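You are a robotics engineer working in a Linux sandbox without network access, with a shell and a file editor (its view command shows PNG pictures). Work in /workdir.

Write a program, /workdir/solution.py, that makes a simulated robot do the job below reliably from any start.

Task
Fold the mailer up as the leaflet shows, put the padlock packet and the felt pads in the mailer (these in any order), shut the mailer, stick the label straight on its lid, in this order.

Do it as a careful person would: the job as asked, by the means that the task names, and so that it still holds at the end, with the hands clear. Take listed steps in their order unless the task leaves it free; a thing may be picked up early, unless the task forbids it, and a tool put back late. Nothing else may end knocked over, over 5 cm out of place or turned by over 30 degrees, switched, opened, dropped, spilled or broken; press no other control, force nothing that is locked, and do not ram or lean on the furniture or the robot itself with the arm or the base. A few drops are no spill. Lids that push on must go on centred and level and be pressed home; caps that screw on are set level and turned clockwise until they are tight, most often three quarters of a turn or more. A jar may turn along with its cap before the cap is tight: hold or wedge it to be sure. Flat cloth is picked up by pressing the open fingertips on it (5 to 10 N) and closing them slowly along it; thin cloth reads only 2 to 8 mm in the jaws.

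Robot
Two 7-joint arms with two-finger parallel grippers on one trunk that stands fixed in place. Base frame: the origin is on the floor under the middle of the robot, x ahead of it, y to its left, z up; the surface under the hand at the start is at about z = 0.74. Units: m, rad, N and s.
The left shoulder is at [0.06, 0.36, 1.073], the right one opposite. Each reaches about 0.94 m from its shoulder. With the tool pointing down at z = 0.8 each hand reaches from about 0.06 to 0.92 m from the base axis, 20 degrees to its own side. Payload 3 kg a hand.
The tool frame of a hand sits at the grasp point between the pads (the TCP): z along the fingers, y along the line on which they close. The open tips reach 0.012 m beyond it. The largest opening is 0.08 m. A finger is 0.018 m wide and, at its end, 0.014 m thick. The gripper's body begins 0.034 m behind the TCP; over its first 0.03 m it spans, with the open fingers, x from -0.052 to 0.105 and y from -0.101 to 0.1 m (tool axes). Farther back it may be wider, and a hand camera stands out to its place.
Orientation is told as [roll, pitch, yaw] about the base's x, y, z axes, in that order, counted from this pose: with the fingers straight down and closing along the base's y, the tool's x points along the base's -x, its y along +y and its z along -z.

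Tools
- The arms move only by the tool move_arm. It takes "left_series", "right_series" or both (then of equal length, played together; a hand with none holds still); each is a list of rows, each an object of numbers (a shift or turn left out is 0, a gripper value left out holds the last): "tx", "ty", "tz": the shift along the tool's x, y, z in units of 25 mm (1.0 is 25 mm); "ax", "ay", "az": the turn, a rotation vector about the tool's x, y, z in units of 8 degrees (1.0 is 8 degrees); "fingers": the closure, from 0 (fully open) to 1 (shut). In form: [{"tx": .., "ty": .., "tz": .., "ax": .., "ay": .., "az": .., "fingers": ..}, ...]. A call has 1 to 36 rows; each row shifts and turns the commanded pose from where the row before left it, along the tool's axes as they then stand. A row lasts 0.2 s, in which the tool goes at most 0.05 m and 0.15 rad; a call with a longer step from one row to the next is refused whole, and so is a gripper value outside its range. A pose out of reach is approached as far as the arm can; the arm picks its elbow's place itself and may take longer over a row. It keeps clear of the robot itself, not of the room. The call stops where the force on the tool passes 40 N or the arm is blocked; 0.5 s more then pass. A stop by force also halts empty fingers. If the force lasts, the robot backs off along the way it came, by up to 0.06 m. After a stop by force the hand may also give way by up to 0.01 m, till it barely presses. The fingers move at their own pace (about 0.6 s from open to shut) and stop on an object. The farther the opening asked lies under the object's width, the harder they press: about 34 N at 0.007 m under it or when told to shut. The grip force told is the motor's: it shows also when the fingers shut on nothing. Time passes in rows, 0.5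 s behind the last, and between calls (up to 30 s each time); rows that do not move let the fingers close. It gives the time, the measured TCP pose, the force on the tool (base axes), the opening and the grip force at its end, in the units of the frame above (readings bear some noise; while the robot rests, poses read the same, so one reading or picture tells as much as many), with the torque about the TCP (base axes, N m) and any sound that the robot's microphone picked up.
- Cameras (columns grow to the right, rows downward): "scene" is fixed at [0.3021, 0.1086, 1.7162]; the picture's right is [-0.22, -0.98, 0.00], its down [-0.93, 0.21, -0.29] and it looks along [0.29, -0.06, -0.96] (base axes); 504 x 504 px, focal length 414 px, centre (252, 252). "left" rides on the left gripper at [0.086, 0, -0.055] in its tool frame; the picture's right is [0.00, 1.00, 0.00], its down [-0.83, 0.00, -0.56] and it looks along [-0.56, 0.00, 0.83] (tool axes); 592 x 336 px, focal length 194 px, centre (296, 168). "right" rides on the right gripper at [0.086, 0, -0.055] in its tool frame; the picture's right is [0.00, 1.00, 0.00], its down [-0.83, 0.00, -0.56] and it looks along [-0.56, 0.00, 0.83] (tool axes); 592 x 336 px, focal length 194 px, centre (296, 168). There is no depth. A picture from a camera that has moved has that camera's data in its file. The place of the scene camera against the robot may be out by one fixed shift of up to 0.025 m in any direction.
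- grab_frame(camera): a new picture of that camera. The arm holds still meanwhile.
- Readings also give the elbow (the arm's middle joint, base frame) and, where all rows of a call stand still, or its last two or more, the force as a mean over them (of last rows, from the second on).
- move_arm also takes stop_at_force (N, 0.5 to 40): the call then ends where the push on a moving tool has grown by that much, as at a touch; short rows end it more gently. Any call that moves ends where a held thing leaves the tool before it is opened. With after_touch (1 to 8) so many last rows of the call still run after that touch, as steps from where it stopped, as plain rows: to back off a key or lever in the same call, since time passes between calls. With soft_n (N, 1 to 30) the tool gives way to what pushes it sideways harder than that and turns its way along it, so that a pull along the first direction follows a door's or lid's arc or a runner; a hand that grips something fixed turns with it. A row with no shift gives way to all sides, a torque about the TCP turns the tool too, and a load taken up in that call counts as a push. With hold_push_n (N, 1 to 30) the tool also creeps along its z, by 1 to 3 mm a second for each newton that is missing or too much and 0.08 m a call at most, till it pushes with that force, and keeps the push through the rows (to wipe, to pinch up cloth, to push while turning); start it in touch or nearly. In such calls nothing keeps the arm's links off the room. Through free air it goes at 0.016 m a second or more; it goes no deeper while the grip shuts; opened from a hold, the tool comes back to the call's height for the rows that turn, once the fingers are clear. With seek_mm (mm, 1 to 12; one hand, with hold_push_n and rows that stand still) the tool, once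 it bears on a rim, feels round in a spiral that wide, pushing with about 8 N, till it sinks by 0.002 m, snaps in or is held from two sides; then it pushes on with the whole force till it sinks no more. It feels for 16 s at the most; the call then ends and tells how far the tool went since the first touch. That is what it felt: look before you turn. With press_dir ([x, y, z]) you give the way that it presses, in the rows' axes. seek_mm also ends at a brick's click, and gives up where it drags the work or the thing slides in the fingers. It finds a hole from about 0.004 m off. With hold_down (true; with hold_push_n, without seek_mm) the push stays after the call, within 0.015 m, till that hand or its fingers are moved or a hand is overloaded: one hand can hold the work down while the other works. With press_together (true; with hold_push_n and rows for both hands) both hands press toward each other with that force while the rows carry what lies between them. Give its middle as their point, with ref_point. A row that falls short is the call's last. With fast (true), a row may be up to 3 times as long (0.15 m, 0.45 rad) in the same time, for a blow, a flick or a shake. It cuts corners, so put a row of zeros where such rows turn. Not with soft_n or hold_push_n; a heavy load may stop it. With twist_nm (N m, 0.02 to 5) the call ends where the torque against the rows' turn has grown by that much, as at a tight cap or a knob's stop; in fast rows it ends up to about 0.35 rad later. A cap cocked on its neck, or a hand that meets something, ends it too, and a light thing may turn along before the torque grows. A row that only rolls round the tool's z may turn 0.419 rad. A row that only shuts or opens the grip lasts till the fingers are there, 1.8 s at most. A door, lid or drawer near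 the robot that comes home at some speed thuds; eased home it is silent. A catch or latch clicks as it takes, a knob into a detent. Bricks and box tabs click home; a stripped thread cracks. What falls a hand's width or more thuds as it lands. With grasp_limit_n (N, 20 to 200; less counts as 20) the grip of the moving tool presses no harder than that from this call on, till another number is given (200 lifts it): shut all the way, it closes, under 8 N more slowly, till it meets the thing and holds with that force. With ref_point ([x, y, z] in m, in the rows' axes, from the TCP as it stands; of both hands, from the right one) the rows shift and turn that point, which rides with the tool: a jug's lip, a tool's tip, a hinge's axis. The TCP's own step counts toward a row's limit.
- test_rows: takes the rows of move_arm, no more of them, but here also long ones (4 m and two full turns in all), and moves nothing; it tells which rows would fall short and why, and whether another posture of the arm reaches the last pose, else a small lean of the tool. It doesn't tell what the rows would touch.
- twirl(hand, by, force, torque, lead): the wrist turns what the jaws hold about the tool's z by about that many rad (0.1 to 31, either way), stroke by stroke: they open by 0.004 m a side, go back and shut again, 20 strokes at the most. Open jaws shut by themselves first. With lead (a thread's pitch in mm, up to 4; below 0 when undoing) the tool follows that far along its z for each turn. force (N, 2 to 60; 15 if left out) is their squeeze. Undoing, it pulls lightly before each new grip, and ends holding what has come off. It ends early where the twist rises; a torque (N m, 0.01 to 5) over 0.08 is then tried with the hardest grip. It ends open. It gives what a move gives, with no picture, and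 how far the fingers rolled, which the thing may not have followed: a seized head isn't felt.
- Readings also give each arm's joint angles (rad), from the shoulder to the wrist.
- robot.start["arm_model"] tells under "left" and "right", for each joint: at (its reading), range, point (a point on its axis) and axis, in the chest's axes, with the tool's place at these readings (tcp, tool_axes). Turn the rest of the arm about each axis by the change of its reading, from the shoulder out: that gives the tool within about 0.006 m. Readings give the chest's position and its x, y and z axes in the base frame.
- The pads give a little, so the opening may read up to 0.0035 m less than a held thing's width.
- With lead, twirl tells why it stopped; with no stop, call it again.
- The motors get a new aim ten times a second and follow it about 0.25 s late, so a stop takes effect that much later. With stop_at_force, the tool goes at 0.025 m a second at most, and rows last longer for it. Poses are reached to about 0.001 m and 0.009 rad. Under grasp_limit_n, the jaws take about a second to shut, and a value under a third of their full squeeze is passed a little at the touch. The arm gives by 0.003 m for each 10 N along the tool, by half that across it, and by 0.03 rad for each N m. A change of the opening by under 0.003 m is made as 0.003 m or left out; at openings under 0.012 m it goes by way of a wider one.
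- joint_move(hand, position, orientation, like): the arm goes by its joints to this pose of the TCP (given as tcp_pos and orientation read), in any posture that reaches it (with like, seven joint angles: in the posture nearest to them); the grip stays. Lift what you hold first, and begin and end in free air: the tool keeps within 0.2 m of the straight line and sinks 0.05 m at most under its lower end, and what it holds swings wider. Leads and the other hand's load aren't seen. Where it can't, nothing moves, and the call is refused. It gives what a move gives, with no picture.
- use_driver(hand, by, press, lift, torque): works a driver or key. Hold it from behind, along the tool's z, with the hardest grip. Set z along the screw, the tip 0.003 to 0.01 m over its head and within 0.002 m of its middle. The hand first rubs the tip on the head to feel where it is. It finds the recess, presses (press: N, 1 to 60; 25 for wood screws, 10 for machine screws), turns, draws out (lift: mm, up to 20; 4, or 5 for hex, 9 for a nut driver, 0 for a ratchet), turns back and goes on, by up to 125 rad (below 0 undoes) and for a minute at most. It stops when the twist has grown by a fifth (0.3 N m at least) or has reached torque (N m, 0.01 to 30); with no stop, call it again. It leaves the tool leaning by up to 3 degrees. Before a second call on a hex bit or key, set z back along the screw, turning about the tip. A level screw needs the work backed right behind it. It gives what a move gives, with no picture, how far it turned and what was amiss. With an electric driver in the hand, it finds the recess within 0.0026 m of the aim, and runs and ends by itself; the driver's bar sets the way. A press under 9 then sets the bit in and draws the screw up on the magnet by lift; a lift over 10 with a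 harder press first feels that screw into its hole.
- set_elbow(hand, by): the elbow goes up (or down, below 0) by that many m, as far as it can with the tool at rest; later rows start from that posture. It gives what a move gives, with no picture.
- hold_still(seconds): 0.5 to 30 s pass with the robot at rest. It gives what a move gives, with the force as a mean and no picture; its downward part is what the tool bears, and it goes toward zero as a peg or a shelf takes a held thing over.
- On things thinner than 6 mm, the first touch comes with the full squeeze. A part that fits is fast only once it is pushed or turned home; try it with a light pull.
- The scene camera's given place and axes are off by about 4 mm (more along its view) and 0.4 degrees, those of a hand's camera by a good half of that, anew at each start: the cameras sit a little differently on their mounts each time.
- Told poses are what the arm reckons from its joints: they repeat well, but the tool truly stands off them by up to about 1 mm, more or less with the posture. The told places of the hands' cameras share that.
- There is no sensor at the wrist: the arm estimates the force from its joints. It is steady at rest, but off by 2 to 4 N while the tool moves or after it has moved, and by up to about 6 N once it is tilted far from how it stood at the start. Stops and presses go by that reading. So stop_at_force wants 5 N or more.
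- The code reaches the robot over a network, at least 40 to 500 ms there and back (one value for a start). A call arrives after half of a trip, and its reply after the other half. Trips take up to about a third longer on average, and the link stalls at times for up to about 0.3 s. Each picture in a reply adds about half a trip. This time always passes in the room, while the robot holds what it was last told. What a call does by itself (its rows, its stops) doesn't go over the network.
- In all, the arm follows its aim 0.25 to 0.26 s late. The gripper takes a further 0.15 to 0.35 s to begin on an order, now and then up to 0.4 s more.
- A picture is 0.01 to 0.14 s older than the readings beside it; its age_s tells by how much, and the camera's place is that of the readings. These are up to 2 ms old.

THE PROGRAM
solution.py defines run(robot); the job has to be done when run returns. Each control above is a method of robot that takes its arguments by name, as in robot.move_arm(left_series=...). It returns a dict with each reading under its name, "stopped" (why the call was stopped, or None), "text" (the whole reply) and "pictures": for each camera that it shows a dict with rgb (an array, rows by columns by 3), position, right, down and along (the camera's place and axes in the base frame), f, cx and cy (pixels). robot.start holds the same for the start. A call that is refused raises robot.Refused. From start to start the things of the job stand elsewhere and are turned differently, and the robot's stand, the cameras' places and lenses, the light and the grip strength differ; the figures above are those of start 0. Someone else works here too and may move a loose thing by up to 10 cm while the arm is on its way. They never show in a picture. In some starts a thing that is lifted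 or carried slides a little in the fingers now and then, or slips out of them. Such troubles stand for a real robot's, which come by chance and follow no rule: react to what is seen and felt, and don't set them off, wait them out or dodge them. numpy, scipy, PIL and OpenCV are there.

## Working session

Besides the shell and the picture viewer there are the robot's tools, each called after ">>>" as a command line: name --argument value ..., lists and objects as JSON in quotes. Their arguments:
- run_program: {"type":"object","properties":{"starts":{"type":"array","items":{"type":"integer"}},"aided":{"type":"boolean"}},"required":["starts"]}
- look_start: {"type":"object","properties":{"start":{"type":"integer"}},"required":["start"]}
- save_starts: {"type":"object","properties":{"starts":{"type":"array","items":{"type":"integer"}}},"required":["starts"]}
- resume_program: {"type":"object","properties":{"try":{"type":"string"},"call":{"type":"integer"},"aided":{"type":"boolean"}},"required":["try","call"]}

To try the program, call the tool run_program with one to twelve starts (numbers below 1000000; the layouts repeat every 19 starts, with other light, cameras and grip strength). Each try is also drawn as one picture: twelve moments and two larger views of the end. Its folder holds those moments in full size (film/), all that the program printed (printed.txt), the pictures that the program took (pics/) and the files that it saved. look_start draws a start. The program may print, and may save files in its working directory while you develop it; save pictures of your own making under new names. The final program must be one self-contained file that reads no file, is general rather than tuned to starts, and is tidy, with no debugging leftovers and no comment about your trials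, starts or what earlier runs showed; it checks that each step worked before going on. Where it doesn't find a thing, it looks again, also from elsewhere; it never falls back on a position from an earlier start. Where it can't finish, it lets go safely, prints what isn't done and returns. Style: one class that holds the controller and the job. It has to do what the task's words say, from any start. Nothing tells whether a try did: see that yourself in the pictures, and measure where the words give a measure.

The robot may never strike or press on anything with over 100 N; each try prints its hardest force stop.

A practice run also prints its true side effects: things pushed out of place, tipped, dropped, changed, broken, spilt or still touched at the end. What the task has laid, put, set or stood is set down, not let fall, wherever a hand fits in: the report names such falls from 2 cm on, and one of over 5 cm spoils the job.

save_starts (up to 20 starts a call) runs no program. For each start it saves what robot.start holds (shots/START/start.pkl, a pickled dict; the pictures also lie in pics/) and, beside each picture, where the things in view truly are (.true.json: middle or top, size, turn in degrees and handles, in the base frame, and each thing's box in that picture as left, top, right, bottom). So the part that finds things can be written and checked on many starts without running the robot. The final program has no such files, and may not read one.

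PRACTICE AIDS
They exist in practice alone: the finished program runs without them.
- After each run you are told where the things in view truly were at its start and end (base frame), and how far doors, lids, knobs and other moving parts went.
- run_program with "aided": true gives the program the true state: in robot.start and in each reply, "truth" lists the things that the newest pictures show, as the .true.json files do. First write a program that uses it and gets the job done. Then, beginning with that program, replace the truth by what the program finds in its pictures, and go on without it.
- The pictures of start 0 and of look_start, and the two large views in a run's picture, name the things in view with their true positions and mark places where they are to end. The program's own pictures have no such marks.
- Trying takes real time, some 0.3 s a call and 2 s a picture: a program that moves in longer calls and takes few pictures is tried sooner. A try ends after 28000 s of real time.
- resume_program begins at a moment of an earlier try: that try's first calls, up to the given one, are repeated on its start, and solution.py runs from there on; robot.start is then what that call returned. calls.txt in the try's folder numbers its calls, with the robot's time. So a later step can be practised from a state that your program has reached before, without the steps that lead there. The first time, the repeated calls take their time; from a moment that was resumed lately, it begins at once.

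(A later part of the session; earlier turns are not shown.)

```bash
cd /workdir && wc -l job.py && sed -n 1,420p job.py
```

```text
1243 job.py
"""Fold a roll-end mailer, pack it, shut it and label it.

Lengths are in mm and angles in degrees, in the bench frame: u to the robot's right, v away from it,
w up from the table. A place is (u, v, yaw). A hand's pose is (u, v, w, azimuth, pitch, roll): the
azimuth is where its camera sits, a positive pitch leans the hand toward the camera.
Moves are written for the right hand; side -1 mirrors them for the left.
"""
import re

import cv2
import numpy as np
from scipy.ndimage import map_coordinates
from scipy.optimize import least_squares, minimize
from scipy.spatial.transform import Rotation

LEFT, RIGHT = -1, 1
HAND = {LEFT: 'left', RIGHT: 'right'}
TO_BENCH = np.array([[0., -1, 0], [1, 0, 0], [0, 0, 1]])
TABLE = np.array([0, 0, 0.74])
TIP = 12.4
SAFE = 280.
BOARD, LID, LABEL = 14., 66., 20.
OPEN, SHUT = 80., 0.
ELBOW_UP = (0., 0., 0.3, 2.4, 0.1, 0.9, 0.2)
ELBOW_IN = (-0.5, -0.8, 1.1, 2.7, 0.85, 1., -0.1)
ELBOW_OUT = (-1.3, 0.9, 1.85, 2.6, -1., 1.2, 1.3)
WRIST_OVER = (-1.3, 1., 1.1, 2.5, -2.3, 0.4, 1.5)
SIZES = {'padlock packet': (48, 75, 22), 'felt pads': (45, 80, 18), 'label': (60, 85, 0)}
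LEAST_CONTRAST = {'padlock packet': 0.04, 'felt pads': 0.1, 'label': 0.28}
PACKETS = {'padlock packet': 33, 'felt pads': -35}


def cos(a):
    return np.cos(np.radians(a))


def sin(a):
    return np.sin(np.radians(a))


def turn(axis, angle):
    return cv2.Rodrigues(np.radians(angle) * np.asarray(axis, float))[0]


def axes(pose):
    """The tool's axes, as columns."""
    return Rotation.from_euler('ZYX', pose[3:6], degrees=True).as_matrix() * [1, -1, -1]


def pose_at(point, azimuth, pitch=0., roll=0., spot=(0, 0, 0)):
    """The pose that brings a spot of the tool to a point."""
    pose = np.array([*point, azimuth, pitch, roll], float)
    pose[:3] -= axes(pose) @ spot
    return pose


def shifted(pose, u=0., v=0., w=0.):
    return pose + np.array([u, v, w, 0, 0, 0])


def swung(pose, point, axis, angle):
    """A pose turned about an axis through a point."""
    spin = turn(axis, angle)
    angles = Rotation.from_matrix(spin @ axes(pose) * [1, -1, -1]).as_euler('ZYX', degrees=True)
    angles[0] += 360 * np.round((pose[3] - angles[0]) / 360)
    return np.r_[point + spin @ (pose[:3] - point), angles]


def placed(pose, place, side=RIGHT):
    """A pose given in a place's frame (mirrored for the left side), in the bench frame."""
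    u, v, w, azimuth, pitch, roll = pose
    if side == LEFT:
        u, azimuth, roll = -u, -180 - azimuth, -roll
    c, s = cos(place[2]), sin(place[2])
    return np.array([place[0] + c * u - s * v, place[1] + s * u + c * v, w, azimuth + place[2], pitch, roll])


def blank_panels():
    """name: (parent, point on the crease, crease axis, outline) of the flat blank."""
    def both(half):
        return half + [(-u, v) for u, v in half[::-1]]

    panels = {
        'base': (None, (0, 59), (-1, 0), both([(98.3, -59), (98.3, 59)])),
        'front wall': ('base', (0, -59), (-1, 0), both([(95, -121.7), (95, -59)])),
        'back wall': ('base', (0, 59), (1, 0), both([(95, 59), (95, 121.9)])),
        'lid': ('back wall', (0, 121.9), (1, 0), both([(87.2, 121.9), (87.2, 236.6)])),
        'tuck flap': ('lid', (0, 236.6), (1, 0),
                      both([(82.5, 236.6), (82.5, 271.5), (79.5, 282.5), (71.5, 290.5), (60.5, 293.5)])),
    }
    ear = [(95, 62.5), (145, 63), (149, 66.5), (149, 104), (124, 118.5), (95, 120)]
    wing = [(87.2, 124), (103, 129), (117, 139), (131, 156), (141, 175), (141, 212), (87.2, 230)]
    for side, name in HAND.items():
        for part, parent, outline in (
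                ('front ear', 'front wall', [(u, -v) for u, v in ear]),
                ('back ear', 'back wall', ear),
                ('lid wing', 'lid', wing),
                ('outer wall', 'base', [(98.3, -60.5), (161.2, -60.5), (161.2, 60.5), (98.3, 60.5)]),
                ('wall top', name + ' outer wall', [(161.2, -56.5), (168.1, -56.5), (168.1, 56.5), (161.2, 56.5)]),
                ('inner wall', name + ' wall top', [(168.1, -56.5), (229, -53), (229, 53), (168.1, 56.5)])):
            panels[f'{name} {part}'] = (parent, (side * outline[0][0], 0), (0, -side),
                                        [(side * u, v) for u, v in outline])
    return panels


PANELS = blank_panels()
SLABS = {name: np.array([(*corner, w) for corner in panel[3] for w in (0, 3)]) for name, panel in PANELS.items()}
RIMS = {name: np.array([(*point, w) for a, b in zip(panel[3], np.roll(panel[3], 1, axis=0)) for w in (0, 3)
                        for point in np.linspace(a, b, int(np.linalg.norm(a - b) / 5) + 1, endpoint=False)])
        for name, panel in PANELS.items()}
HOLD = pose_at((64, -59, 53), 0, 20)
ABOVE_CORNER = pose_at((210, 80, 230), 45, -15)
ASIDE = pose_at((230, 20, 240), 0)


def panel_frames(place, folds):
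    """name: (rotation, shift) that carry the flat blank's points to the bench frame."""
    frames, table = {}, (turn((0, 0, 1), place[2]), np.array([place[0], place[1], 0.]))
    for name, (parent, point, axis, _) in PANELS.items():
        outer, shift = frames.get(parent, table)
        fold, point = turn((*axis, 0), folds.get(name, 0.)), np.array([*point, 1.5])
        frames[name] = outer @ fold, shift + outer @ (point - fold @ point)
    return frames


def relative_pose(pose, place):
    c, s = cos(place[2]), sin(place[2])
    u, v = pose[:2] - place[:2]
    return np.array([c * u + s * v, c * v - s * u, pose[2], pose[3] - place[2], *pose[4:]])


# ---- pictures

def bench(point):
    return TO_BENCH @ (np.asarray(point) - TABLE) * 1000


def project(picture, points):
    """Column and row of bench points."""
    local = (points - bench(picture['position'])) @ TO_BENCH @ np.c_[picture['right'], picture['down'], picture['along']]
    return picture['f'] * local[..., :2] / np.maximum(local[..., 2:], 10) + (picture['cx'] - 0.5, picture['cy'] - 0.5)


def on_level(picture, height):
    """The (u, v) that each pixel sees at a height."""
    rows, columns = np.indices(picture['rgb'].shape[:2]) + 0.5
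    rays = np.dstack([(columns - picture['cx']) / picture['f'], (rows - picture['cy']) / picture['f'], np.ones(rows.shape)])
    rays = rays @ np.array([picture['right'], picture['down'], picture['along']]) @ TO_BENCH.T
    eye = bench(picture['position'])
    return eye[:2] + rays[..., :2] * (height - eye[2]) / np.minimum(rays[..., 2:], -1e-3)


def tints(picture):
    """Per pixel: red over blue and green over both, as logarithms counted from the grey table, and brightness."""
    red, green, blue = np.log(np.moveaxis(picture['rgb'], 2, 0).astype(np.float32) + 4)
    warm = cv2.GaussianBlur(red - blue, (0, 0), 0.7)
    counts, levels = np.histogram(warm, np.arange(-0.3, 0.43, 0.02))
    grey = abs(warm - levels[np.convolve(counts, (1, 2, 3, 2, 1), 'same').argmax()]) < 0.06
    layers = warm, cv2.GaussianBlur(green - (red + blue) / 2, (0, 0), 0.7), green
    return [layer - np.median(layer[grey]) for layer in layers]


def top_view(layer, picture, height, us, vs):
    """A layer of a picture on a level grid, rows along v; nan where the picture does not reach."""
    grid = project(picture, np.dstack(np.broadcast_arrays(us, vs[:, None], height))).astype(np.float32)
    return cv2.remap(layer.astype(np.float32), grid, None, cv2.INTER_LINEAR, borderValue=np.nan)


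def fixture(picture, side, height, edge):
    """The outline of the order board (left) or the label feeder (right), or None."""
    warm, green, light = tints(picture)
    contrast = abs(light - (cv2.medianBlur(np.uint8(np.clip(128 + 60 * light, 0, 255)), 91) - 128.) / 60)
    solid = np.uint8(((contrast > 0.3) & (warm < 0.22)) | (warm < -0.4) | ((warm > 1.2) & (green > 0)))
    solid = cv2.morphologyEx(cv2.morphologyEx(solid, cv2.MORPH_OPEN, np.ones((3, 3))), cv2.MORPH_CLOSE, np.ones((9, 9)))
    us, vs = side * np.arange(100, 560, 3.), np.arange(edge + 30, 780, 3.)
    footprint = np.uint8(np.all([top_view(solid, picture, level, us, vs) > 0.5 for level in (0, height)], axis=0))
    outlines = [np.float32([us[blob[:, 0, 0]], vs[blob[:, 0, 1]]]).T.copy()
                for blob in cv2.findContours(footprint, cv2.RETR_EXTERNAL, cv2.CHAIN_APPROX_NONE)[0]]
    return max((outline for outline in outlines if cv2.contourArea(outline) > 6000), default=None,
               key=lambda outline: cv2.contourArea(outline) / np.linalg.norm(outline.mean(axis=0)) ** 3)


def find_thing(picture, name, support, near, reach):
    """The place near a point where the outline of a packet or the label (long side along its v) stands out, or None."""
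    warm, green, light = tints(picture)
    colour = np.clip({'padlock packet': np.minimum(warm - 0.6, green), 'felt pads': -warm - 0.08,
                      'label': light + 0.1 - np.maximum(warm - 0.2, 0)}[name], 0, 0.7)
    *size, height = SIZES[name]
    grid = np.arange(-reach - 60, reach + 60, 2.)
    seen = np.nan_to_num(np.minimum(*(top_view(colour, picture, level, near[0] + grid, near[1] + grid)
                                      for level in (support, support + height))))
    corners = np.array([(1, 1), (-1, 1), (-1, -1), (1, -1)])
    square = np.linspace(corners, np.roll(corners, 1, axis=0), 24)[2:-2]
    bands = np.array([square * (np.divide(size, 2) + offset) / 2 for offset in (-4.5, -2, 2, 4.5)])

    def turned(yaw):
        return bands @ [[sin(yaw), cos(yaw)], [cos(yaw), -sin(yaw)]]

    def contrasts(guess):
        values = map_coordinates(seen, np.moveaxis(turned(guess[2]) + guess[:2], -1, 0), order=1)
        return (values[:2] - values[2:]).mean(axis=(0, 1))

    peaks = []
    for yaw in range(-90, 90, 6):
        stamp = np.zeros((61, 61), np.float32)
        np.add.at(stamp, tuple(np.moveaxis(np.int32(turned(yaw) + 30.5), -1, 0)), np.array([1, 1, -1, -1])[:, None, None])
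        _, peak, _, (column, row) = cv2.minMaxLoc(cv2.matchTemplate(seen, stamp, cv2.TM_CCORR))
        peaks.append((peak, row + 30, column + 30, yaw))
    start = np.array(max(peaks)[1:], float)
    best = minimize(lambda guess: -np.sqrt(np.maximum(contrasts(guess), 0)).sum(), start, method='Nelder-Mead',
                    options={'initial_simplex': start + np.r_[[np.zeros(3)], np.diag([1, 1, 3])]}).x
    if np.sort(contrasts(best))[:3].mean() < LEAST_CONTRAST[name]:
        return None
    return np.r_[near[:2] + grid[0] + 2 * best[1::-1], best[2]]


def share_in_mailer(picture, name, place):
    """How much of a packet's top is seen in the mailer, where colours are dull."""
    warm, green, _ = tints(picture)
    width, length, height = SIZES[name]
    mask = green > 0.1 if name == 'padlock packet' else warm < 0.2
    seen = top_view(mask, picture, 3 + height, place[0] + np.arange(-80, 80), place[1] + np.arange(-48, 48))
    return np.nansum(seen) / (width * length)


def room_beside(picture, name, place):
    """The free widths to the left and right of a packet's middle, up to the other packet."""
    other = next(packet for packet in PACKETS if packet != name)
    seen = find_thing(picture, other, BOARD, place, 110)
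    if seen is None:
        return np.full(2, 60.)
    u, v = np.array([relative_pose(placed((u, v, 0, 0, 0, 0), seen), place)[:2]
                     for u in np.linspace(-0.5, 0.5, 9) * SIZES[other][0] for v in np.linspace(-0.5, 0.5, 21) * SIZES[other][1]]).T
    return np.array([np.min(abs(u[(abs(v) < 14) & (side * u > 0)]), initial=85) for side in HAND]) - SIZES[name][0] / 2


def table_edge(pictures):
    """The v where the grey top begins."""
    levels = np.arange(150, 451, 2.)
    votes = np.zeros(len(levels))
    for picture in pictures:
        warm, _, light = tints(picture)
        top = top_view((abs(warm) < 0.17) & (light > -0.8), picture, 0, np.arange(-450, 451, 4.), levels)
        for k in range(1, 5):
            votes[k:-k] += np.nansum(top[2 * k:] - top[:-2 * k], axis=1)
    return levels[votes.argmax()]


def card_evidence(picture, edge):
    """Per pixel: 1 for brown card, -1 for grey table, 0 for anything else and beyond the table."""
    warm, green, light = tints(picture)
    evidence = np.clip((warm - 0.23) / 0.15, -1, 1)
    evidence[(warm > 0.85) | (warm < -0.15) | (abs(green) > 0.13) | ((light < -0.7) & (evidence < 0))] = 0
    evidence[on_level(picture, 0)[..., 1] < edge + 6] = 0
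    return evidence


def silhouette(picture, place, folds):
    mask = np.zeros(picture['rgb'].shape[:2], np.uint8)
    for name, (rotation, shift) in panel_frames(place, folds).items():
        corners = project(picture, SLABS[name] @ rotation.T + shift)
        cv2.fillConvexPoly(mask, cv2.convexHull(np.int32(corners * 16)), 1, shift=4)
    return mask


def remounted(picture, error):
    """The picture with its camera shifted and turned along its own axes."""
    frame = np.c_[picture['right'], picture['down'], picture['along']]
    return {**picture, 'position': picture['position'] + frame @ error[:3] / 1000,
            **dict(zip(('right', 'down', 'along'), (frame @ turn(error[3:], 1)).T))}


def covered(pictures, place, folds):
    """How much more card than table the mailer's silhouette covers."""
    return sum(cv2.sumElems(cv2.copyTo(picture['card'], silhouette(picture, place, folds)))[0] for picture in pictures)


def cover_card(pictures, place, folds, free=(), reach=0.):
    """The place and folds whose silhouette covers the card seen best, and the share of it that is card."""
    def misfit(guess):
        return -covered(pictures, guess[:3], {**folds, **dict(zip(free, guess[3:]))})

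    best = np.r_[place, [folds[name] for name in free]].astype(float)
    if reach:
        steps = np.arange(-reach, reach + 1, 50.)
        best = min((best + np.r_[u, v, yaw, np.zeros(len(free))] for u in steps for v in steps for yaw in (-24, 0, 24)), key=misfit)
    for size in (16., 6.):
        simplex = best + np.r_[[np.zeros(len(best))], size * np.diag([1, 1, 0.4] + [0.7] * len(free))]
        best = minimize(misfit, best, method='Nelder-Mead', options={'initial_simplex': simplex, 'xatol': 0.1 * size, 'fatol': 1e9}).x
    place, folds = best[:3], {**folds, **dict(zip(free, best[3:]))}
    inside = np.concatenate([picture['card'][silhouette(picture, place, folds) > 0] for picture in pictures])
    return place, folds, (inside > 0).sum() / max((inside != 0).sum(), 2000)


def trace_card(pictures, place, folds, free=(), trim=False):
    """Draw the mailer's outline onto the edges seen: its place, its folds and, if asked, each camera's mount error."""
    def unpack(guess):
        errors = guess[3 + len(free):].reshape(-1, 6) * (2.5, 2.5, 5, 0.25, 0.25, 0.25)
        return (place + guess[:3] * (20, 20, 5), {**folds, **{name: folds[name] + 10 * x for name, x in zip(free, guess[3:])}},
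                dict(zip(HAND, errors)))

    def outlines(guess):
        *shape, errors = unpack(guess)
        rims = np.concatenate([RIMS[name] @ rotation.T + shift for name, (rotation, shift) in panel_frames(*shape).items()])
        views = [remounted(picture, errors[picture['side']]) if trim else picture for picture in pictures]
        return [(view, project(view, rims).T[::-1]) for view in views]

    def misfit(guess):
        return np.concatenate([guess / 2] + [map_coordinates(seen, pixels[:, used], order=1, mode='nearest')
                                             for (_, pixels), (seen, used) in zip(outlines(guess), marks)])

    guess = np.zeros(3 + len(free) + 12 * trim)
    for blur in (5., 3., 2., 1.2):
        marks, near = [], np.ones((int(4 * blur) + 1,) * 2)
        for view, pixels in outlines(guess):
            card = view['card']
            border = ((cv2.erode(silhouette(view, *unpack(guess)[:2]), None) == 0) & (cv2.blur(abs(card), near.shape) > 0.6)
                      & (cv2.dilate(card, near) > 0.9) & (cv2.erode(card, near) < -0.9))
            marks.append((cv2.GaussianBlur(card, (0, 0), blur), map_coordinates(border, pixels, order=0)))
        guess = least_squares(misfit, guess, loss='cauchy', f_scale=0.4, max_nfev=12).x
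    return unpack(guess)


class Trouble(Exception):
    """A step did not work."""


class Packer:
    ROOM_FOR_LID = {LEFT: [(235, -140, 190)], RIGHT: [(230, -30, 30), (141, -60, 130)]}
    TO_FRONT = [pose_at((170, -20, 110), 15, -5), pose_at((120, -85, 70), 50, -12)]

    def __init__(self, robot):
        self.robot = robot
        self.reply = robot.start
        self.aim = {side: np.array([0, 0, 0, -90., 0, 0]) for side in HAND}
        for side in HAND:
            self.aim[side] = self.measured(side)
        self.told = dict(self.aim)
        self.posture = dict.fromkeys(HAND)
        self.box = None
        self.folds = {}
        self.loose = set()
        self.edge = 0.
        self.clicked = False
        self.views = []
        self.around = {}
        self.mount = {side: np.zeros(6) for side in HAND}

    # ---- motion

    def measured(self, side):
        name = HAND[side]
        tool = TO_BENCH @ Rotation.from_euler('xyz', self.reply[name + '_orientation']).as_matrix() * [-1, 1, -1]
        angles = Rotation.from_matrix(tool * [1, -1, -1]).as_euler('ZYX', degrees=True)
        angles[0] += 360 * np.round((self.aim[side][3] - angles[0]) / 360)
        return np.r_[TO_BENCH @ (self.reply[name + '_tcp_pos'] - TABLE) * 1000, angles]

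    def force(self, side):
        return TO_BENCH @ self.reply[HAND[side] + '_ft_force']

    def gap(self, side):
        return self.reply[HAND[side] + '_finger_gap'] * 1000

    def play(self, goals, step, options):
        """Send the rows to a list of goals {side: (pose, opening)}; tells how many goals were reached."""
        stations, now = [], dict(self.told)
        for index, goal in enumerate(goals):
            changes = {side: pose - now[side] for side, (pose, _) in goal.items()}
            count = int(np.ceil(max(max(np.linalg.norm(change[:3]) / step, np.linalg.norm(change[3:]) / 7.5, 1)
                                    for change in changes.values())))
            stations += [(index, {side: (now[side] + changes[side] * k / count, goal[side][1]) for side in goal})
                         for k in range(1, count + 1)]
            now = {side: pose for side, (pose, _) in goal.items()}
        for first in range(0, len(stations), 36):
            series = {HAND[side] + '_series': [] for side in now}
            for _, station in stations[first:first + 36]:
                for side, (pose, opening) in station.items():
                    tool = axes(self.told[side])
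                    shift = tool.T @ (pose - self.told[side])[:3] / 25
                    spin = Rotation.from_matrix(tool.T @ axes(pose)).as_rotvec(degrees=True) / 8
                    row = dict(zip(('tx', 'ty', 'tz', 'ax', 'ay', 'az'), map(float, (*shift, *spin))))
                    if opening is not None:
                        row['fingers'] = float(1 - opening / OPEN)
                    series[HAND[side] + '_series'].append(row)
                    self.told[side] = pose
            self.reply = self.robot.move_arm(**series, **options)
            self.clicked |= 'click' in self.reply['text']
            short = re.search(r'out of reach.*?row (\d+)', self.reply['text'])
            if short or self.reply['stopped']:
                for side in HAND if 'limit' in str(self.reply['stopped']) else now:
                    self.told[side] = self.measured(side)
                row = short or re.search(r'row (\d+)', self.reply['stopped'])
                index = stations[min(first + (int(row[1]) if row else 36), len(stations)) - 1][0]
                return index + bool(short)
        return len(goals)

    def goals(self, paths, wait):
        """Paths {side: [pose or (pose, opening), ...]} as a list of goals; the hands' aims become their ends."""
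        goals = [{} for _ in range(max(map(len, paths.values())) + round(wait / 0.2))]
        for side, path in paths.items():
            opening = None
            for index, goal in enumerate(goals):
                item = path[min(index, len(path) - 1)]
                goal[side] = self.aim[side], opening = item if isinstance(item, tuple) else (item, opening)
        return goals

    def follow(self, goals, step, tries):
        """Play goals, going on after a jolt with the other hand back at its aim; tells how many were reached."""
        done = 0
        for _ in range(tries):
            strayed = {side: (self.aim[side], None) for side in HAND
                       if side not in goals[0] and not np.allclose(self.told[side], self.aim[side])}
            if strayed:
                self.play([strayed], 5., {})
            done += self.play(goals[done:], step, {})
            if done == len(goals):
                break
        return done

    def move(self, paths, step=35., wait=0.):
```

```bash
cd /workdir && sed -n 420,840p job.py
```

```text
    def move(self, paths, step=35., wait=0.):
        goals = self.goals(paths, wait)
        if self.follow(goals, step, 5) < len(goals):
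            raise Trouble('the arm is held up')

    def push(self, side, path, step=35., wait=0.):
        """Follow a path in the mailer's frame; if the hand is held up, go back the way it came."""
        way = [self.aim[side]] + self.on_box(side, path)
        done = self.follow(self.goals({side: way[1:]}, wait), step, 3)
        if done < len(path):
            self.move({side: way[done::-1]})
        return done >= len(path)

    def on_box(self, side, path):
        """A path written for the right hand in the mailer's frame, as that side's path in the bench frame."""
        return [(placed(item[0], self.box, side), item[1]) if isinstance(item, tuple) else placed(item, self.box, side)
                for item in path]

    def work(self, side, path, **options):
        return self.move({side: self.on_box(side, path)}, **options)

    def both(self, path, **options):
        self.move({side: self.on_box(side, path) for side in HAND}, **options)

    def holds_card(self, side):
        return 1.2 < self.gap(side) < 5

    def press(self, side, point, azimuth, pitch, force=19., card=3., hover=40.):
        """Press both open fingertips on flat card at a point of the mailer."""
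        touch = pose_at((*point, card - 1.2), azimuth, pitch, spot=(9 * np.sign(pitch), 0, TIP))
        self.work(side, [(shifted(touch, w=hover), OPEN), shifted(touch, w=5)])
        self.work(side, [shifted(touch, w=-0.3 * force)], step=3.)

    def feel(self, side, depth, step=2.):
        """Go down by a depth, or until something is touched."""
        self.play(self.goals({side: [shifted(self.aim[side], w=-depth)]}, 0.), step, {'stop_at_force': 8.})
        self.aim[side] = self.told[side] = np.r_[self.aim[side][:2], self.measured(side)[2], self.aim[side][3:]]

    def bear(self, side, force):
        """Go down in small steps until the hand presses with a force."""
        force += self.force(side)[2]
        for _ in range(7):
            missing = force - self.force(side)[2]
            if missing < 2.5:
                return True
            self.move({side: [shifted(self.aim[side], w=-0.25 * min(missing, 16))]}, step=2.)
        return False

    def lift(self, side, height):
        pose = self.aim[side].copy()
        self.move({side: [shifted(pose, w=4), shifted(pose, w=9), shifted(pose, w=height - pose[2])]})

    def swing(self, side, pose, posture=ELBOW_OUT, place=None):
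        """Rise above everything, go by the joints to a pose with the arm near a posture, and come down to it."""
        place = self.box if place is None else place
        like = [*posture[:6], posture[6] - np.radians(pose[3] + 90 + side * place[2])]
        pose = placed(np.array(pose, float), place, side)
        if posture == self.posture[side] and np.all(abs(pose - self.aim[side]) < (50, 50, 80, 20, 20, 20)):
            return self.move({side: [pose]})
        self.posture[side] = posture
        tool = TO_BENCH.T @ axes(pose) * [-1, 1, -1]
        for height in (SAFE, SAFE + 50, SAFE + 100):
            if self.aim[side][2] < height - 20:
                self.move({side: [shifted(self.aim[side], w=height - self.aim[side][2])]}, step=45.)
            above = shifted(pose, w=max(0, height - pose[2]))
            try:
                self.reply = self.robot.joint_move(hand=HAND[side], position=list(TO_BENCH.T @ above[:3] / 1000 + TABLE),
                                                   orientation=list(Rotation.from_matrix(tool).as_euler('xyz')), like=like)
            except self.robot.Refused:
                continue
            self.aim[side] = self.told[side] = above
            break
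        if not np.allclose(self.aim[side], pose):
            self.move({side: [above, pose]}, step=45.)

    def release(self, side, opening=50.):
        """Open the fingers and draw back along them."""
        pose = self.aim[side]
        self.move({side: [(pose, opening)] * 4 + [shifted(pose, *(-60 * axes(pose)[:, 2]))]})

    def drag(self, side, goal, gain=1.):
        """Slide the mailer, which the hand holds, to a place."""
        grip = relative_pose(self.aim[side], self.box)
        self.move({side: [placed(grip, self.box + (goal - self.box) * gain * k / 8) for k in range(1, 9)]}, step=6.)
        self.box = goal

    # ---- looking

    def picture(self, side):
        picture = remounted(self.robot.grab_frame(camera=HAND[side])['pictures'][HAND[side]], self.mount[side])
        return {**picture, 'side': side, 'card': card_evidence(picture, self.edge)}

    def survey(self):
        """Find the table's edge, the blank and what stands around it, and trim the cameras on the blank."""
        for attempt in range(4):
            for side in HAND:
                self.swing(side, (200, 470 + 30 * attempt, 440, -90, -15, 0), ELBOW_UP, (0, 0, 0))
            high = [self.picture(side) for side in HAND]
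            self.edge = table_edge(high)
            for picture in high:
                picture['card'] = card_evidence(picture, self.edge)
            self.around = {side: fixture(picture, side, height, self.edge) for side, picture, height in zip(HAND, high, (BOARD, 72))}
            place, _, share = cover_card(high, (0, self.edge + 150, 0), {}, reach=100)
            if share < 0.75 or any(outline is None for outline in self.around.values()):
                continue
            for side in HAND:
                self.swing(side, ABOVE_CORNER, place=place)
            near = [self.picture(side) for side in HAND]
            self.box = cover_card(near, place, {})[0]
            if np.all(abs(self.box - place) < (12, 12, 2)):
                break
        else:
            raise Trouble('the blank, the order board or the label feeder is not found')
        self.box, _, self.mount = trace_card(high + near, self.box, {}, trim=True)
        self.edge = table_edge([remounted(picture, self.mount[picture['side']]) for picture in high])

    def look(self, *sides, held=False, unsure=()):
        """Find the mailer and its loose folds again; tells how far it is from where it was expected."""
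        self.views = pictures = [self.picture(side) for side in sides]
        place, folds, share = cover_card(pictures, self.box, self.folds, unsure)
        if share < 0.7 and not held:
            place, folds, share = cover_card(pictures, self.box, self.folds, unsure, reach=100)
        place, folds, _ = trace_card(pictures, place, folds, sorted(self.loose))
        if held:
            place[1:] = self.box[1:]
        if len(sides) == 2:
            self.folds = folds
        moved = np.linalg.norm((place - self.box) * (1, 1, 2))
        self.box = place
        return moved

    def look_from_aside(self, unsure=()):
        for side in HAND:
            self.swing(side, ASIDE)
        return self.look(LEFT, RIGHT, unsure=unsure)

    def looks_more_like(self, folds):
        """Whether the last pictures agree clearly better with other folds than with those noted."""
        return covered(self.views, self.box, {**self.folds, **folds}) > covered(self.views, self.box, self.folds) + 100

    def expect(self, folds, loose=True):
        """Note what folds should be by now; loose ones are measured at each look."""
        self.folds.update(folds)
        self.loose = self.loose | set(folds) if loose else self.loose - set(folds)

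    def free_place(self, wish, rows, needs):
        """The place near a wish, at one of the given v, where the areas needed are clear of board and feeder.

        needs: {side: [(u as far as, v from, v to), ...]} in the mailer's frame.
        """
        def cost(place):
            clear = 25.
            for side, areas in needs.items():
                u, v = (self.around[side] - place).T
                for extent, front, back in areas:
                    clear = np.min(np.max([side * u - extent, front - v, v - back], axis=0), initial=clear)
            return np.linalg.norm(np.subtract(place, wish)) - 8 * clear
        return np.array([*min(((u, v) for u in range(-160, 161, 10) for v in rows), key=cost), 0.])

    # ---- walls

    def slide_to_edge(self):
        """Push the blank by the corners behind its side walls until it lies square and its front wall overhangs."""
        flat = [(232, -60, 60), (150, -122, 122), (142, 122, 235)]
        goal = self.free_place((40, self.edge), [self.edge + 97], {LEFT: flat, RIGHT: flat + [(190, 60, 130)]})
        corner = pose_at((158.8, 68, 0.6), 40, -23, spot=(-9, 0, TIP))
        for _ in range(5):
            self.both([(ABOVE_CORNER, SHUT)])
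            if self.look(LEFT, RIGHT) > 25:
                continue
            if np.all(abs(self.box - goal) < (15, 6, 2)):
                return
            self.both([shifted(corner, 8, 8, 110), shifted(corner, 8, 8, 8)])
            self.both([shifted(corner, 8, 8), corner], step=4.)
            self.move({side: [placed(corner, self.box + (goal - self.box) * k / 6, side) for k in range(1, 7)] for side in HAND},
                      step=8.)
            self.box = goal
            self.both([shifted(corner, 4, 4, 6), shifted(corner, 4, 4, 110)])
        raise Trouble('the blank does not come to the edge of the table')

    def crease_walls(self):
        """Bend the creases of front and back wall so far that a finger fits under the front wall and under the lid."""
        self.move({LEFT: self.on_box(LEFT, [pose_at((220, 0, 230), 10)]), RIGHT: self.on_box(RIGHT, [pose_at((70, 50, 150), 90, 10)])})
        self.press(RIGHT, (42, 28), 90, 28)
        place = self.box
        if self.look(LEFT) < 8:
            self.box = (place + self.box) / 2
            self.work(LEFT, self.TO_FRONT)
            self.bend_front_crease()
            self.lift(RIGHT, 30)
            self.press(RIGHT, (45, 95), 90, 28, hover=6.)
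            self.bend_back_crease()
            self.expect({'base': 27., 'front wall': 38., 'back wall': 27.})
            self.work(LEFT, [pose_at((80, -105, 170), 80, -15)])
        self.lift(RIGHT, 40)
        self.move({LEFT: self.on_box(LEFT, [pose_at((170, -20, 240), 30), ABOVE_CORNER]),
                   RIGHT: self.on_box(RIGHT, [pose_at((70, 130, 150), 90, 20), ABOVE_CORNER])})
        self.look(LEFT, RIGHT, unsure=[name for name in ('base', 'back wall') if name in self.folds])
        return self.folds.get('back wall', 0) > 17

    def fold_walls(self):
        for _ in range(3):
            self.slide_to_edge()
            if self.crease_walls():
                break
        else:
            raise Trouble('the walls do not come off the table')
        for _ in range(3):
            self.swing(LEFT, (260, 60, 260, 0, -10, 0), ELBOW_UP)
            self.swing(RIGHT, (90, 0, SAFE, -90, 0, 0), ELBOW_IN)
            self.tip_onto_base()
            self.expect({'base': 0.}, loose=False)
            place = self.box
            if self.look(LEFT) < 10:
                self.box = (place + self.box) / 2
                self.fold_back_wall()
            self.lift(RIGHT, 30)
            self.work(RIGHT, [pose_at((20, -40, 120), -90, 10), pose_at((150, 0, SAFE), -90)])
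            self.swing(RIGHT, (170, 70, SAFE, 90, 0, 0))
            self.swing(LEFT, (250, 20, SAFE, 10, 0, 0))
            self.look(LEFT, RIGHT, unsure=['back wall'])
            if self.folds['back wall'] > 66:
                break
        else:
            raise Trouble('the back wall does not stand')
        for _ in range(4):
            self.hold_outer_wall()
            self.work(LEFT, self.TO_FRONT)
            self.fold_front_wall()
            self.move({LEFT: self.on_box(LEFT, [pose_at((90, -90, 150), 60, -10), pose_at((180, -20, 220), 20), pose_at((250, 20, 250), 10)]),
                       RIGHT: self.on_box(RIGHT, [pose_at((180, 35, 130), 90), pose_at((170, 70, 260), 90)])})
            self.look(LEFT, RIGHT)
            if self.folds['front wall'] > 85:
                return
        raise Trouble('the front wall does not stand')

    @staticmethod
    def on_wall(end, angle, radius, pitch):
        """Shut fingertips against the outside of the front (-1) or back (1) wall."""
        return pose_at((45, end * (59 + radius * cos(angle) + 1.5 * sin(angle)), 1.5 + radius * sin(angle) - 1.5 * cos(angle)),
                       90, end * pitch, spot=(-9 * end, 0, TIP))

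    def bend_front_crease(self):
        def arc(angle):
            return self.on_wall(-1, angle, np.interp(angle, [-9, 10, 40], [57, 55, 50]), np.interp(angle, [-9, 30], [20, 30]))
        start = arc(-9)
        outside = self.on_wall(-1, -9, 70, 13)
        self.work(LEFT, [(shifted(outside, w=70), SHUT), outside, start]
                  + [arc(a) for a in range(-5, 81, 5)], wait=2.)
        self.work(LEFT, [arc(a) for a in range(70, 29, -10)] + [shifted(arc(30), v=-10)])

    def bend_back_crease(self):
        """With the back wall held down, raise the base by the front wall."""
        def arc(angle):
            radius = np.interp(angle, [8, 25], [160, 146])
            return pose_at((40, 59 - radius * cos(angle), 1.5 + radius * sin(angle)), 90,
                           -np.interp(angle, [8, 40], [30, 42]), spot=(9, 0, TIP))
        self.work(LEFT, [arc(a) for a in range(8, 45, 4)])
        self.work(LEFT, [arc(a) for a in range(50, 81, 6)], wait=3.)
        self.work(LEFT, [arc(a) for a in range(74, 43, -10)] + [shifted(arc(44), v=-35)])

    def tip_onto_base(self):
        def arc(angle):
            return pose_at((10, 59 - 99 * cos(angle), 3 + 99 * sin(angle)), -90, np.interp(angle, [5, 30], [18, 0]), spot=(9, 0, TIP))
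        self.work(RIGHT, [(shifted(arc(45), w=80), OPEN), arc(45)])
        self.work(RIGHT, [arc(a) for a in range(40, 4, -5)], step=6.)
        self.press(RIGHT, (10, -40), -90, 18, hover=6.)

    def fold_back_wall(self):
        """Lift the lid by the tuck flap's side, slide down behind it and press the back wall over."""
        def hook(angle, radius=205., u=72.):
            azimuth = np.interp(angle, [40, 90], [0, 90])
            out = 1.5 + 14 * sin(angle) * cos(azimuth)
            point = (u, 59 + radius * cos(angle) + out * sin(angle), 1.5 + radius * sin(angle) - out * cos(angle))
            pose = pose_at(point, azimuth, np.interp(angle, [40, 90], [28, 42]), spot=(-9, 0, TIP))
            return swung(pose, point, (0, 1, 0), np.interp(angle, [70, 90], [0, 12]) * (radius > 130))

        def arc(angle):
            return self.on_wall(1, angle, 78, np.interp(angle, [90, 150], [45, 32]))
        first = self.folds['back wall'] + 0.7 * self.folds.get('lid', 0) - 11
        start = hook(first)
        self.work(LEFT, [(shifted(start, u=70, w=130), SHUT), shifted(start, u=45, w=10)])
        self.expect({'lid': self.folds.get('lid', 0.)})
        # The fingers cross the flap's crease at a slant, so that they do not catch on it.
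        down = [(186, 78), (182, 70), (178, 62), (174, 54), (170, 46), (150, 50), (125, 50), (100, 48), (80, 45)]
        if self.push(LEFT, [hook(a) for a in np.linspace(first, 90, 15)] + [hook(90, *spot) for spot in down]
                     + [arc(a) for a in (*range(90, 126, 5), *range(127, 146))], wait=3.):
            self.work(LEFT, [arc(a) for a in range(140, 79, -10)] + [shifted(arc(80), v=70, w=10), shifted(arc(80), u=150, v=70, w=50)])
            self.expect({'back wall': 75., 'lid': -13., 'left back ear': -10., 'right back ear': -10.})
        else:
            self.expect({'back wall': 50.})
        self.work(LEFT, [pose_at((290, 170, SAFE), 45, 10)])

    def hold_outer_wall(self):
        hold = pose_at((163, 15, 1.8), 90, 15, spot=(9, 0, TIP))
        self.work(RIGHT, [(shifted(hold, u=20, v=20, w=110), OPEN), shifted(hold, u=15, w=30), shifted(hold, w=6)])
        self.work(RIGHT, [shifted(hold, w=-6.5)], step=3.)

    def fold_front_wall(self):
        def arc(angle):
            return shifted(self.on_wall(-1, angle, np.interp(angle, [100, 140], [52, 57]), 30), u=-8)
        first = int(min(self.folds['front wall'] - 8, 70))
        self.work(LEFT, [(shifted(arc(first), v=-25, w=50), SHUT), shifted(arc(first), v=-25)])
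        if self.push(LEFT, [arc(a) for a in (*range(first, 138, 4), *np.arange(139, 164, 0.5))], wait=3.):
            self.work(LEFT, [arc(a) for a in range(150, 69, -10)] + [shifted(arc(70), v=-15, w=40)])
            self.expect({'front wall': 90., 'left front ear': -20., 'right front ear': -20.})
        else:
            self.expect({'front wall': 70.})
        self.lift(RIGHT, 40)

    # ---- sides

    def pinch_front_wall(self, side):
        self.work(side, [(shifted(HOLD, u=25, w=60), 50), shifted(HOLD, u=12, w=30), HOLD, (HOLD, SHUT)], wait=1.)
        self.work(side, [shifted(HOLD, w=-1.5)])
        return self.holds_card(side)

    def take_front_wall(self, side):
        """Pinch the front wall, looking for it again as long as the fingers miss it."""
        for _ in range(3):
            self.work(side, [pose_at((130, -50, 190), 0)])
            if self.pinch_front_wall(side):
                return self.expect({'front wall': 90.})
            self.release(side)
            self.look_from_aside()
        raise Trouble('the front wall cannot be gripped')

    def bring_clear(self, wish, needs):
        """Slide the mailer by its front wall to a free place; the left hand keeps hold of it."""
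        rows = np.arange(max(410, self.edge + 90), max(460, self.edge + 130), 10)
        for _ in range(4):
            if not self.holds_card(LEFT):
                self.take_front_wall(LEFT)
            self.drag(LEFT, self.free_place((wish, 460), rows, needs))
            if self.holds_card(LEFT):
                return
            self.release(LEFT)
            self.look_from_aside()
        raise Trouble('the mailer slips out of the fingers')

    def fold_left_side(self):
        for _ in range(3):
            self.bring_clear(50, {LEFT: [(232, -60, 60)], RIGHT: [(232, -90, 60), (145, 60, 130)]})
            self.swing(RIGHT, (170, -40, 200, 0, 10, 0))
            self.pinch_front_wall(RIGHT)
            self.release(LEFT)
            self.work(LEFT, [pose_at((220, -20, SAFE), 0, 0)])
            raised = self.raise_side(LEFT)
            self.release(RIGHT)
            self.both([ASIDE])
            if raised:
                break
            self.look(LEFT, RIGHT)
        else:
            raise Trouble('the left wall does not come up')
        for _ in range(3):
            self.take_flap(RIGHT)
            self.stand_lid(RIGHT, -12., 8.)
            if self.lock_side(LEFT):
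                return self.bend_lid_back()
            self.release(RIGHT, OPEN)
            self.expect({'back wall': 75.})
        raise Trouble('the left wall does not lock')

    def fold_right_side(self):
        needs = {LEFT: [(105, -60, 60)], RIGHT: [(305, -140, 150), (200, 150, 230), (390, -25, 40)]}
        self.swing(LEFT, (170, -40, 200, 0, 10, 0))
        self.look(LEFT, RIGHT)
        for step, failure in ((self.raise_side, 'come up'), (self.lock_side, 'lock')):
            for _ in range(3):
                if not self.holds_card(LEFT):
                    self.bring_clear(-50, needs)
                if step(RIGHT):
                    break
                self.release(LEFT)
                self.look_from_aside()
            else:
                raise Trouble(f'the right wall does not {failure}')
        self.swing(RIGHT, (370, 450, SAFE, 0, 0, 0), place=(0, 0, 0))
        self.bring_clear(0, self.ROOM_FOR_LID)
        self.release(LEFT)

    def raise_side(self, side):
        """While the other hand holds the front wall, fold a side's ears in and bend its wall up."""
        def seen(*parts):
            self.work(side, [view])
            self.look(side, held=True)
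            missed = [f'{HAND[side]} {part}' for part in parts if self.looks_more_like({f'{HAND[side]} {part}': 0.})]
            self.expect(dict.fromkeys(missed, 0.))
            return not missed
        view = pose_at((250, 0, 200), -30)
        self.swing(side, view)
        self.look(side, held=True)
        for _ in range(2):
            if not self.holds_card(-side):
                return False
            self.fold_ears(side)
            if seen('front ear', 'back ear'):
                break
        self.raise_side_wall(side)
        return seen('outer wall')

    @staticmethod
    def on_ear(end, angle):
        """The back of the inner open finger against the outside of the front (-1) or back (1) ear."""
        along, out = np.array([cos(angle), -end * sin(angle)]), np.array([sin(angle), end * cos(angle)])
        middle = (95, 59 * end) + 38 * along + (9 * abs(out[1]) + 8.5 * abs(out[0]) + 1.5) * out
        return pose_at((*middle, 36), -90, 15 * end, spot=(0, 48.5, TIP))

    def fold_ears(self, side):
        def fork(angle):
            point = (95 + 43 * cos(angle) + 2 * sin(angle), 59 - 43 * sin(angle) + 2 * cos(angle), 34)
            return pose_at(point, -np.interp(angle, [0, 90], [0, 65]), np.interp(angle, [10, 70], [24, 10]),
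                           spot=(0, -25, TIP))
        start = shifted(fork(-20), v=28)
        self.work(side, [(shifted(start, u=70, w=90), 50), shifted(start, u=35, w=15), start])
        self.work(side, [fork(a) for a in range(-20, 101, 15)], wait=2.)
        self.work(side, [fork(75), shifted(fork(55), u=10, v=-10, w=45)])
        start = self.on_ear(1, 35)
        self.work(side, [(shifted(start, u=25, v=-25, w=40), OPEN), shifted(start, u=25, v=-15), start])
        self.work(side, [self.on_ear(1, a) for a in range(60, 166, 15)], wait=4.)
```

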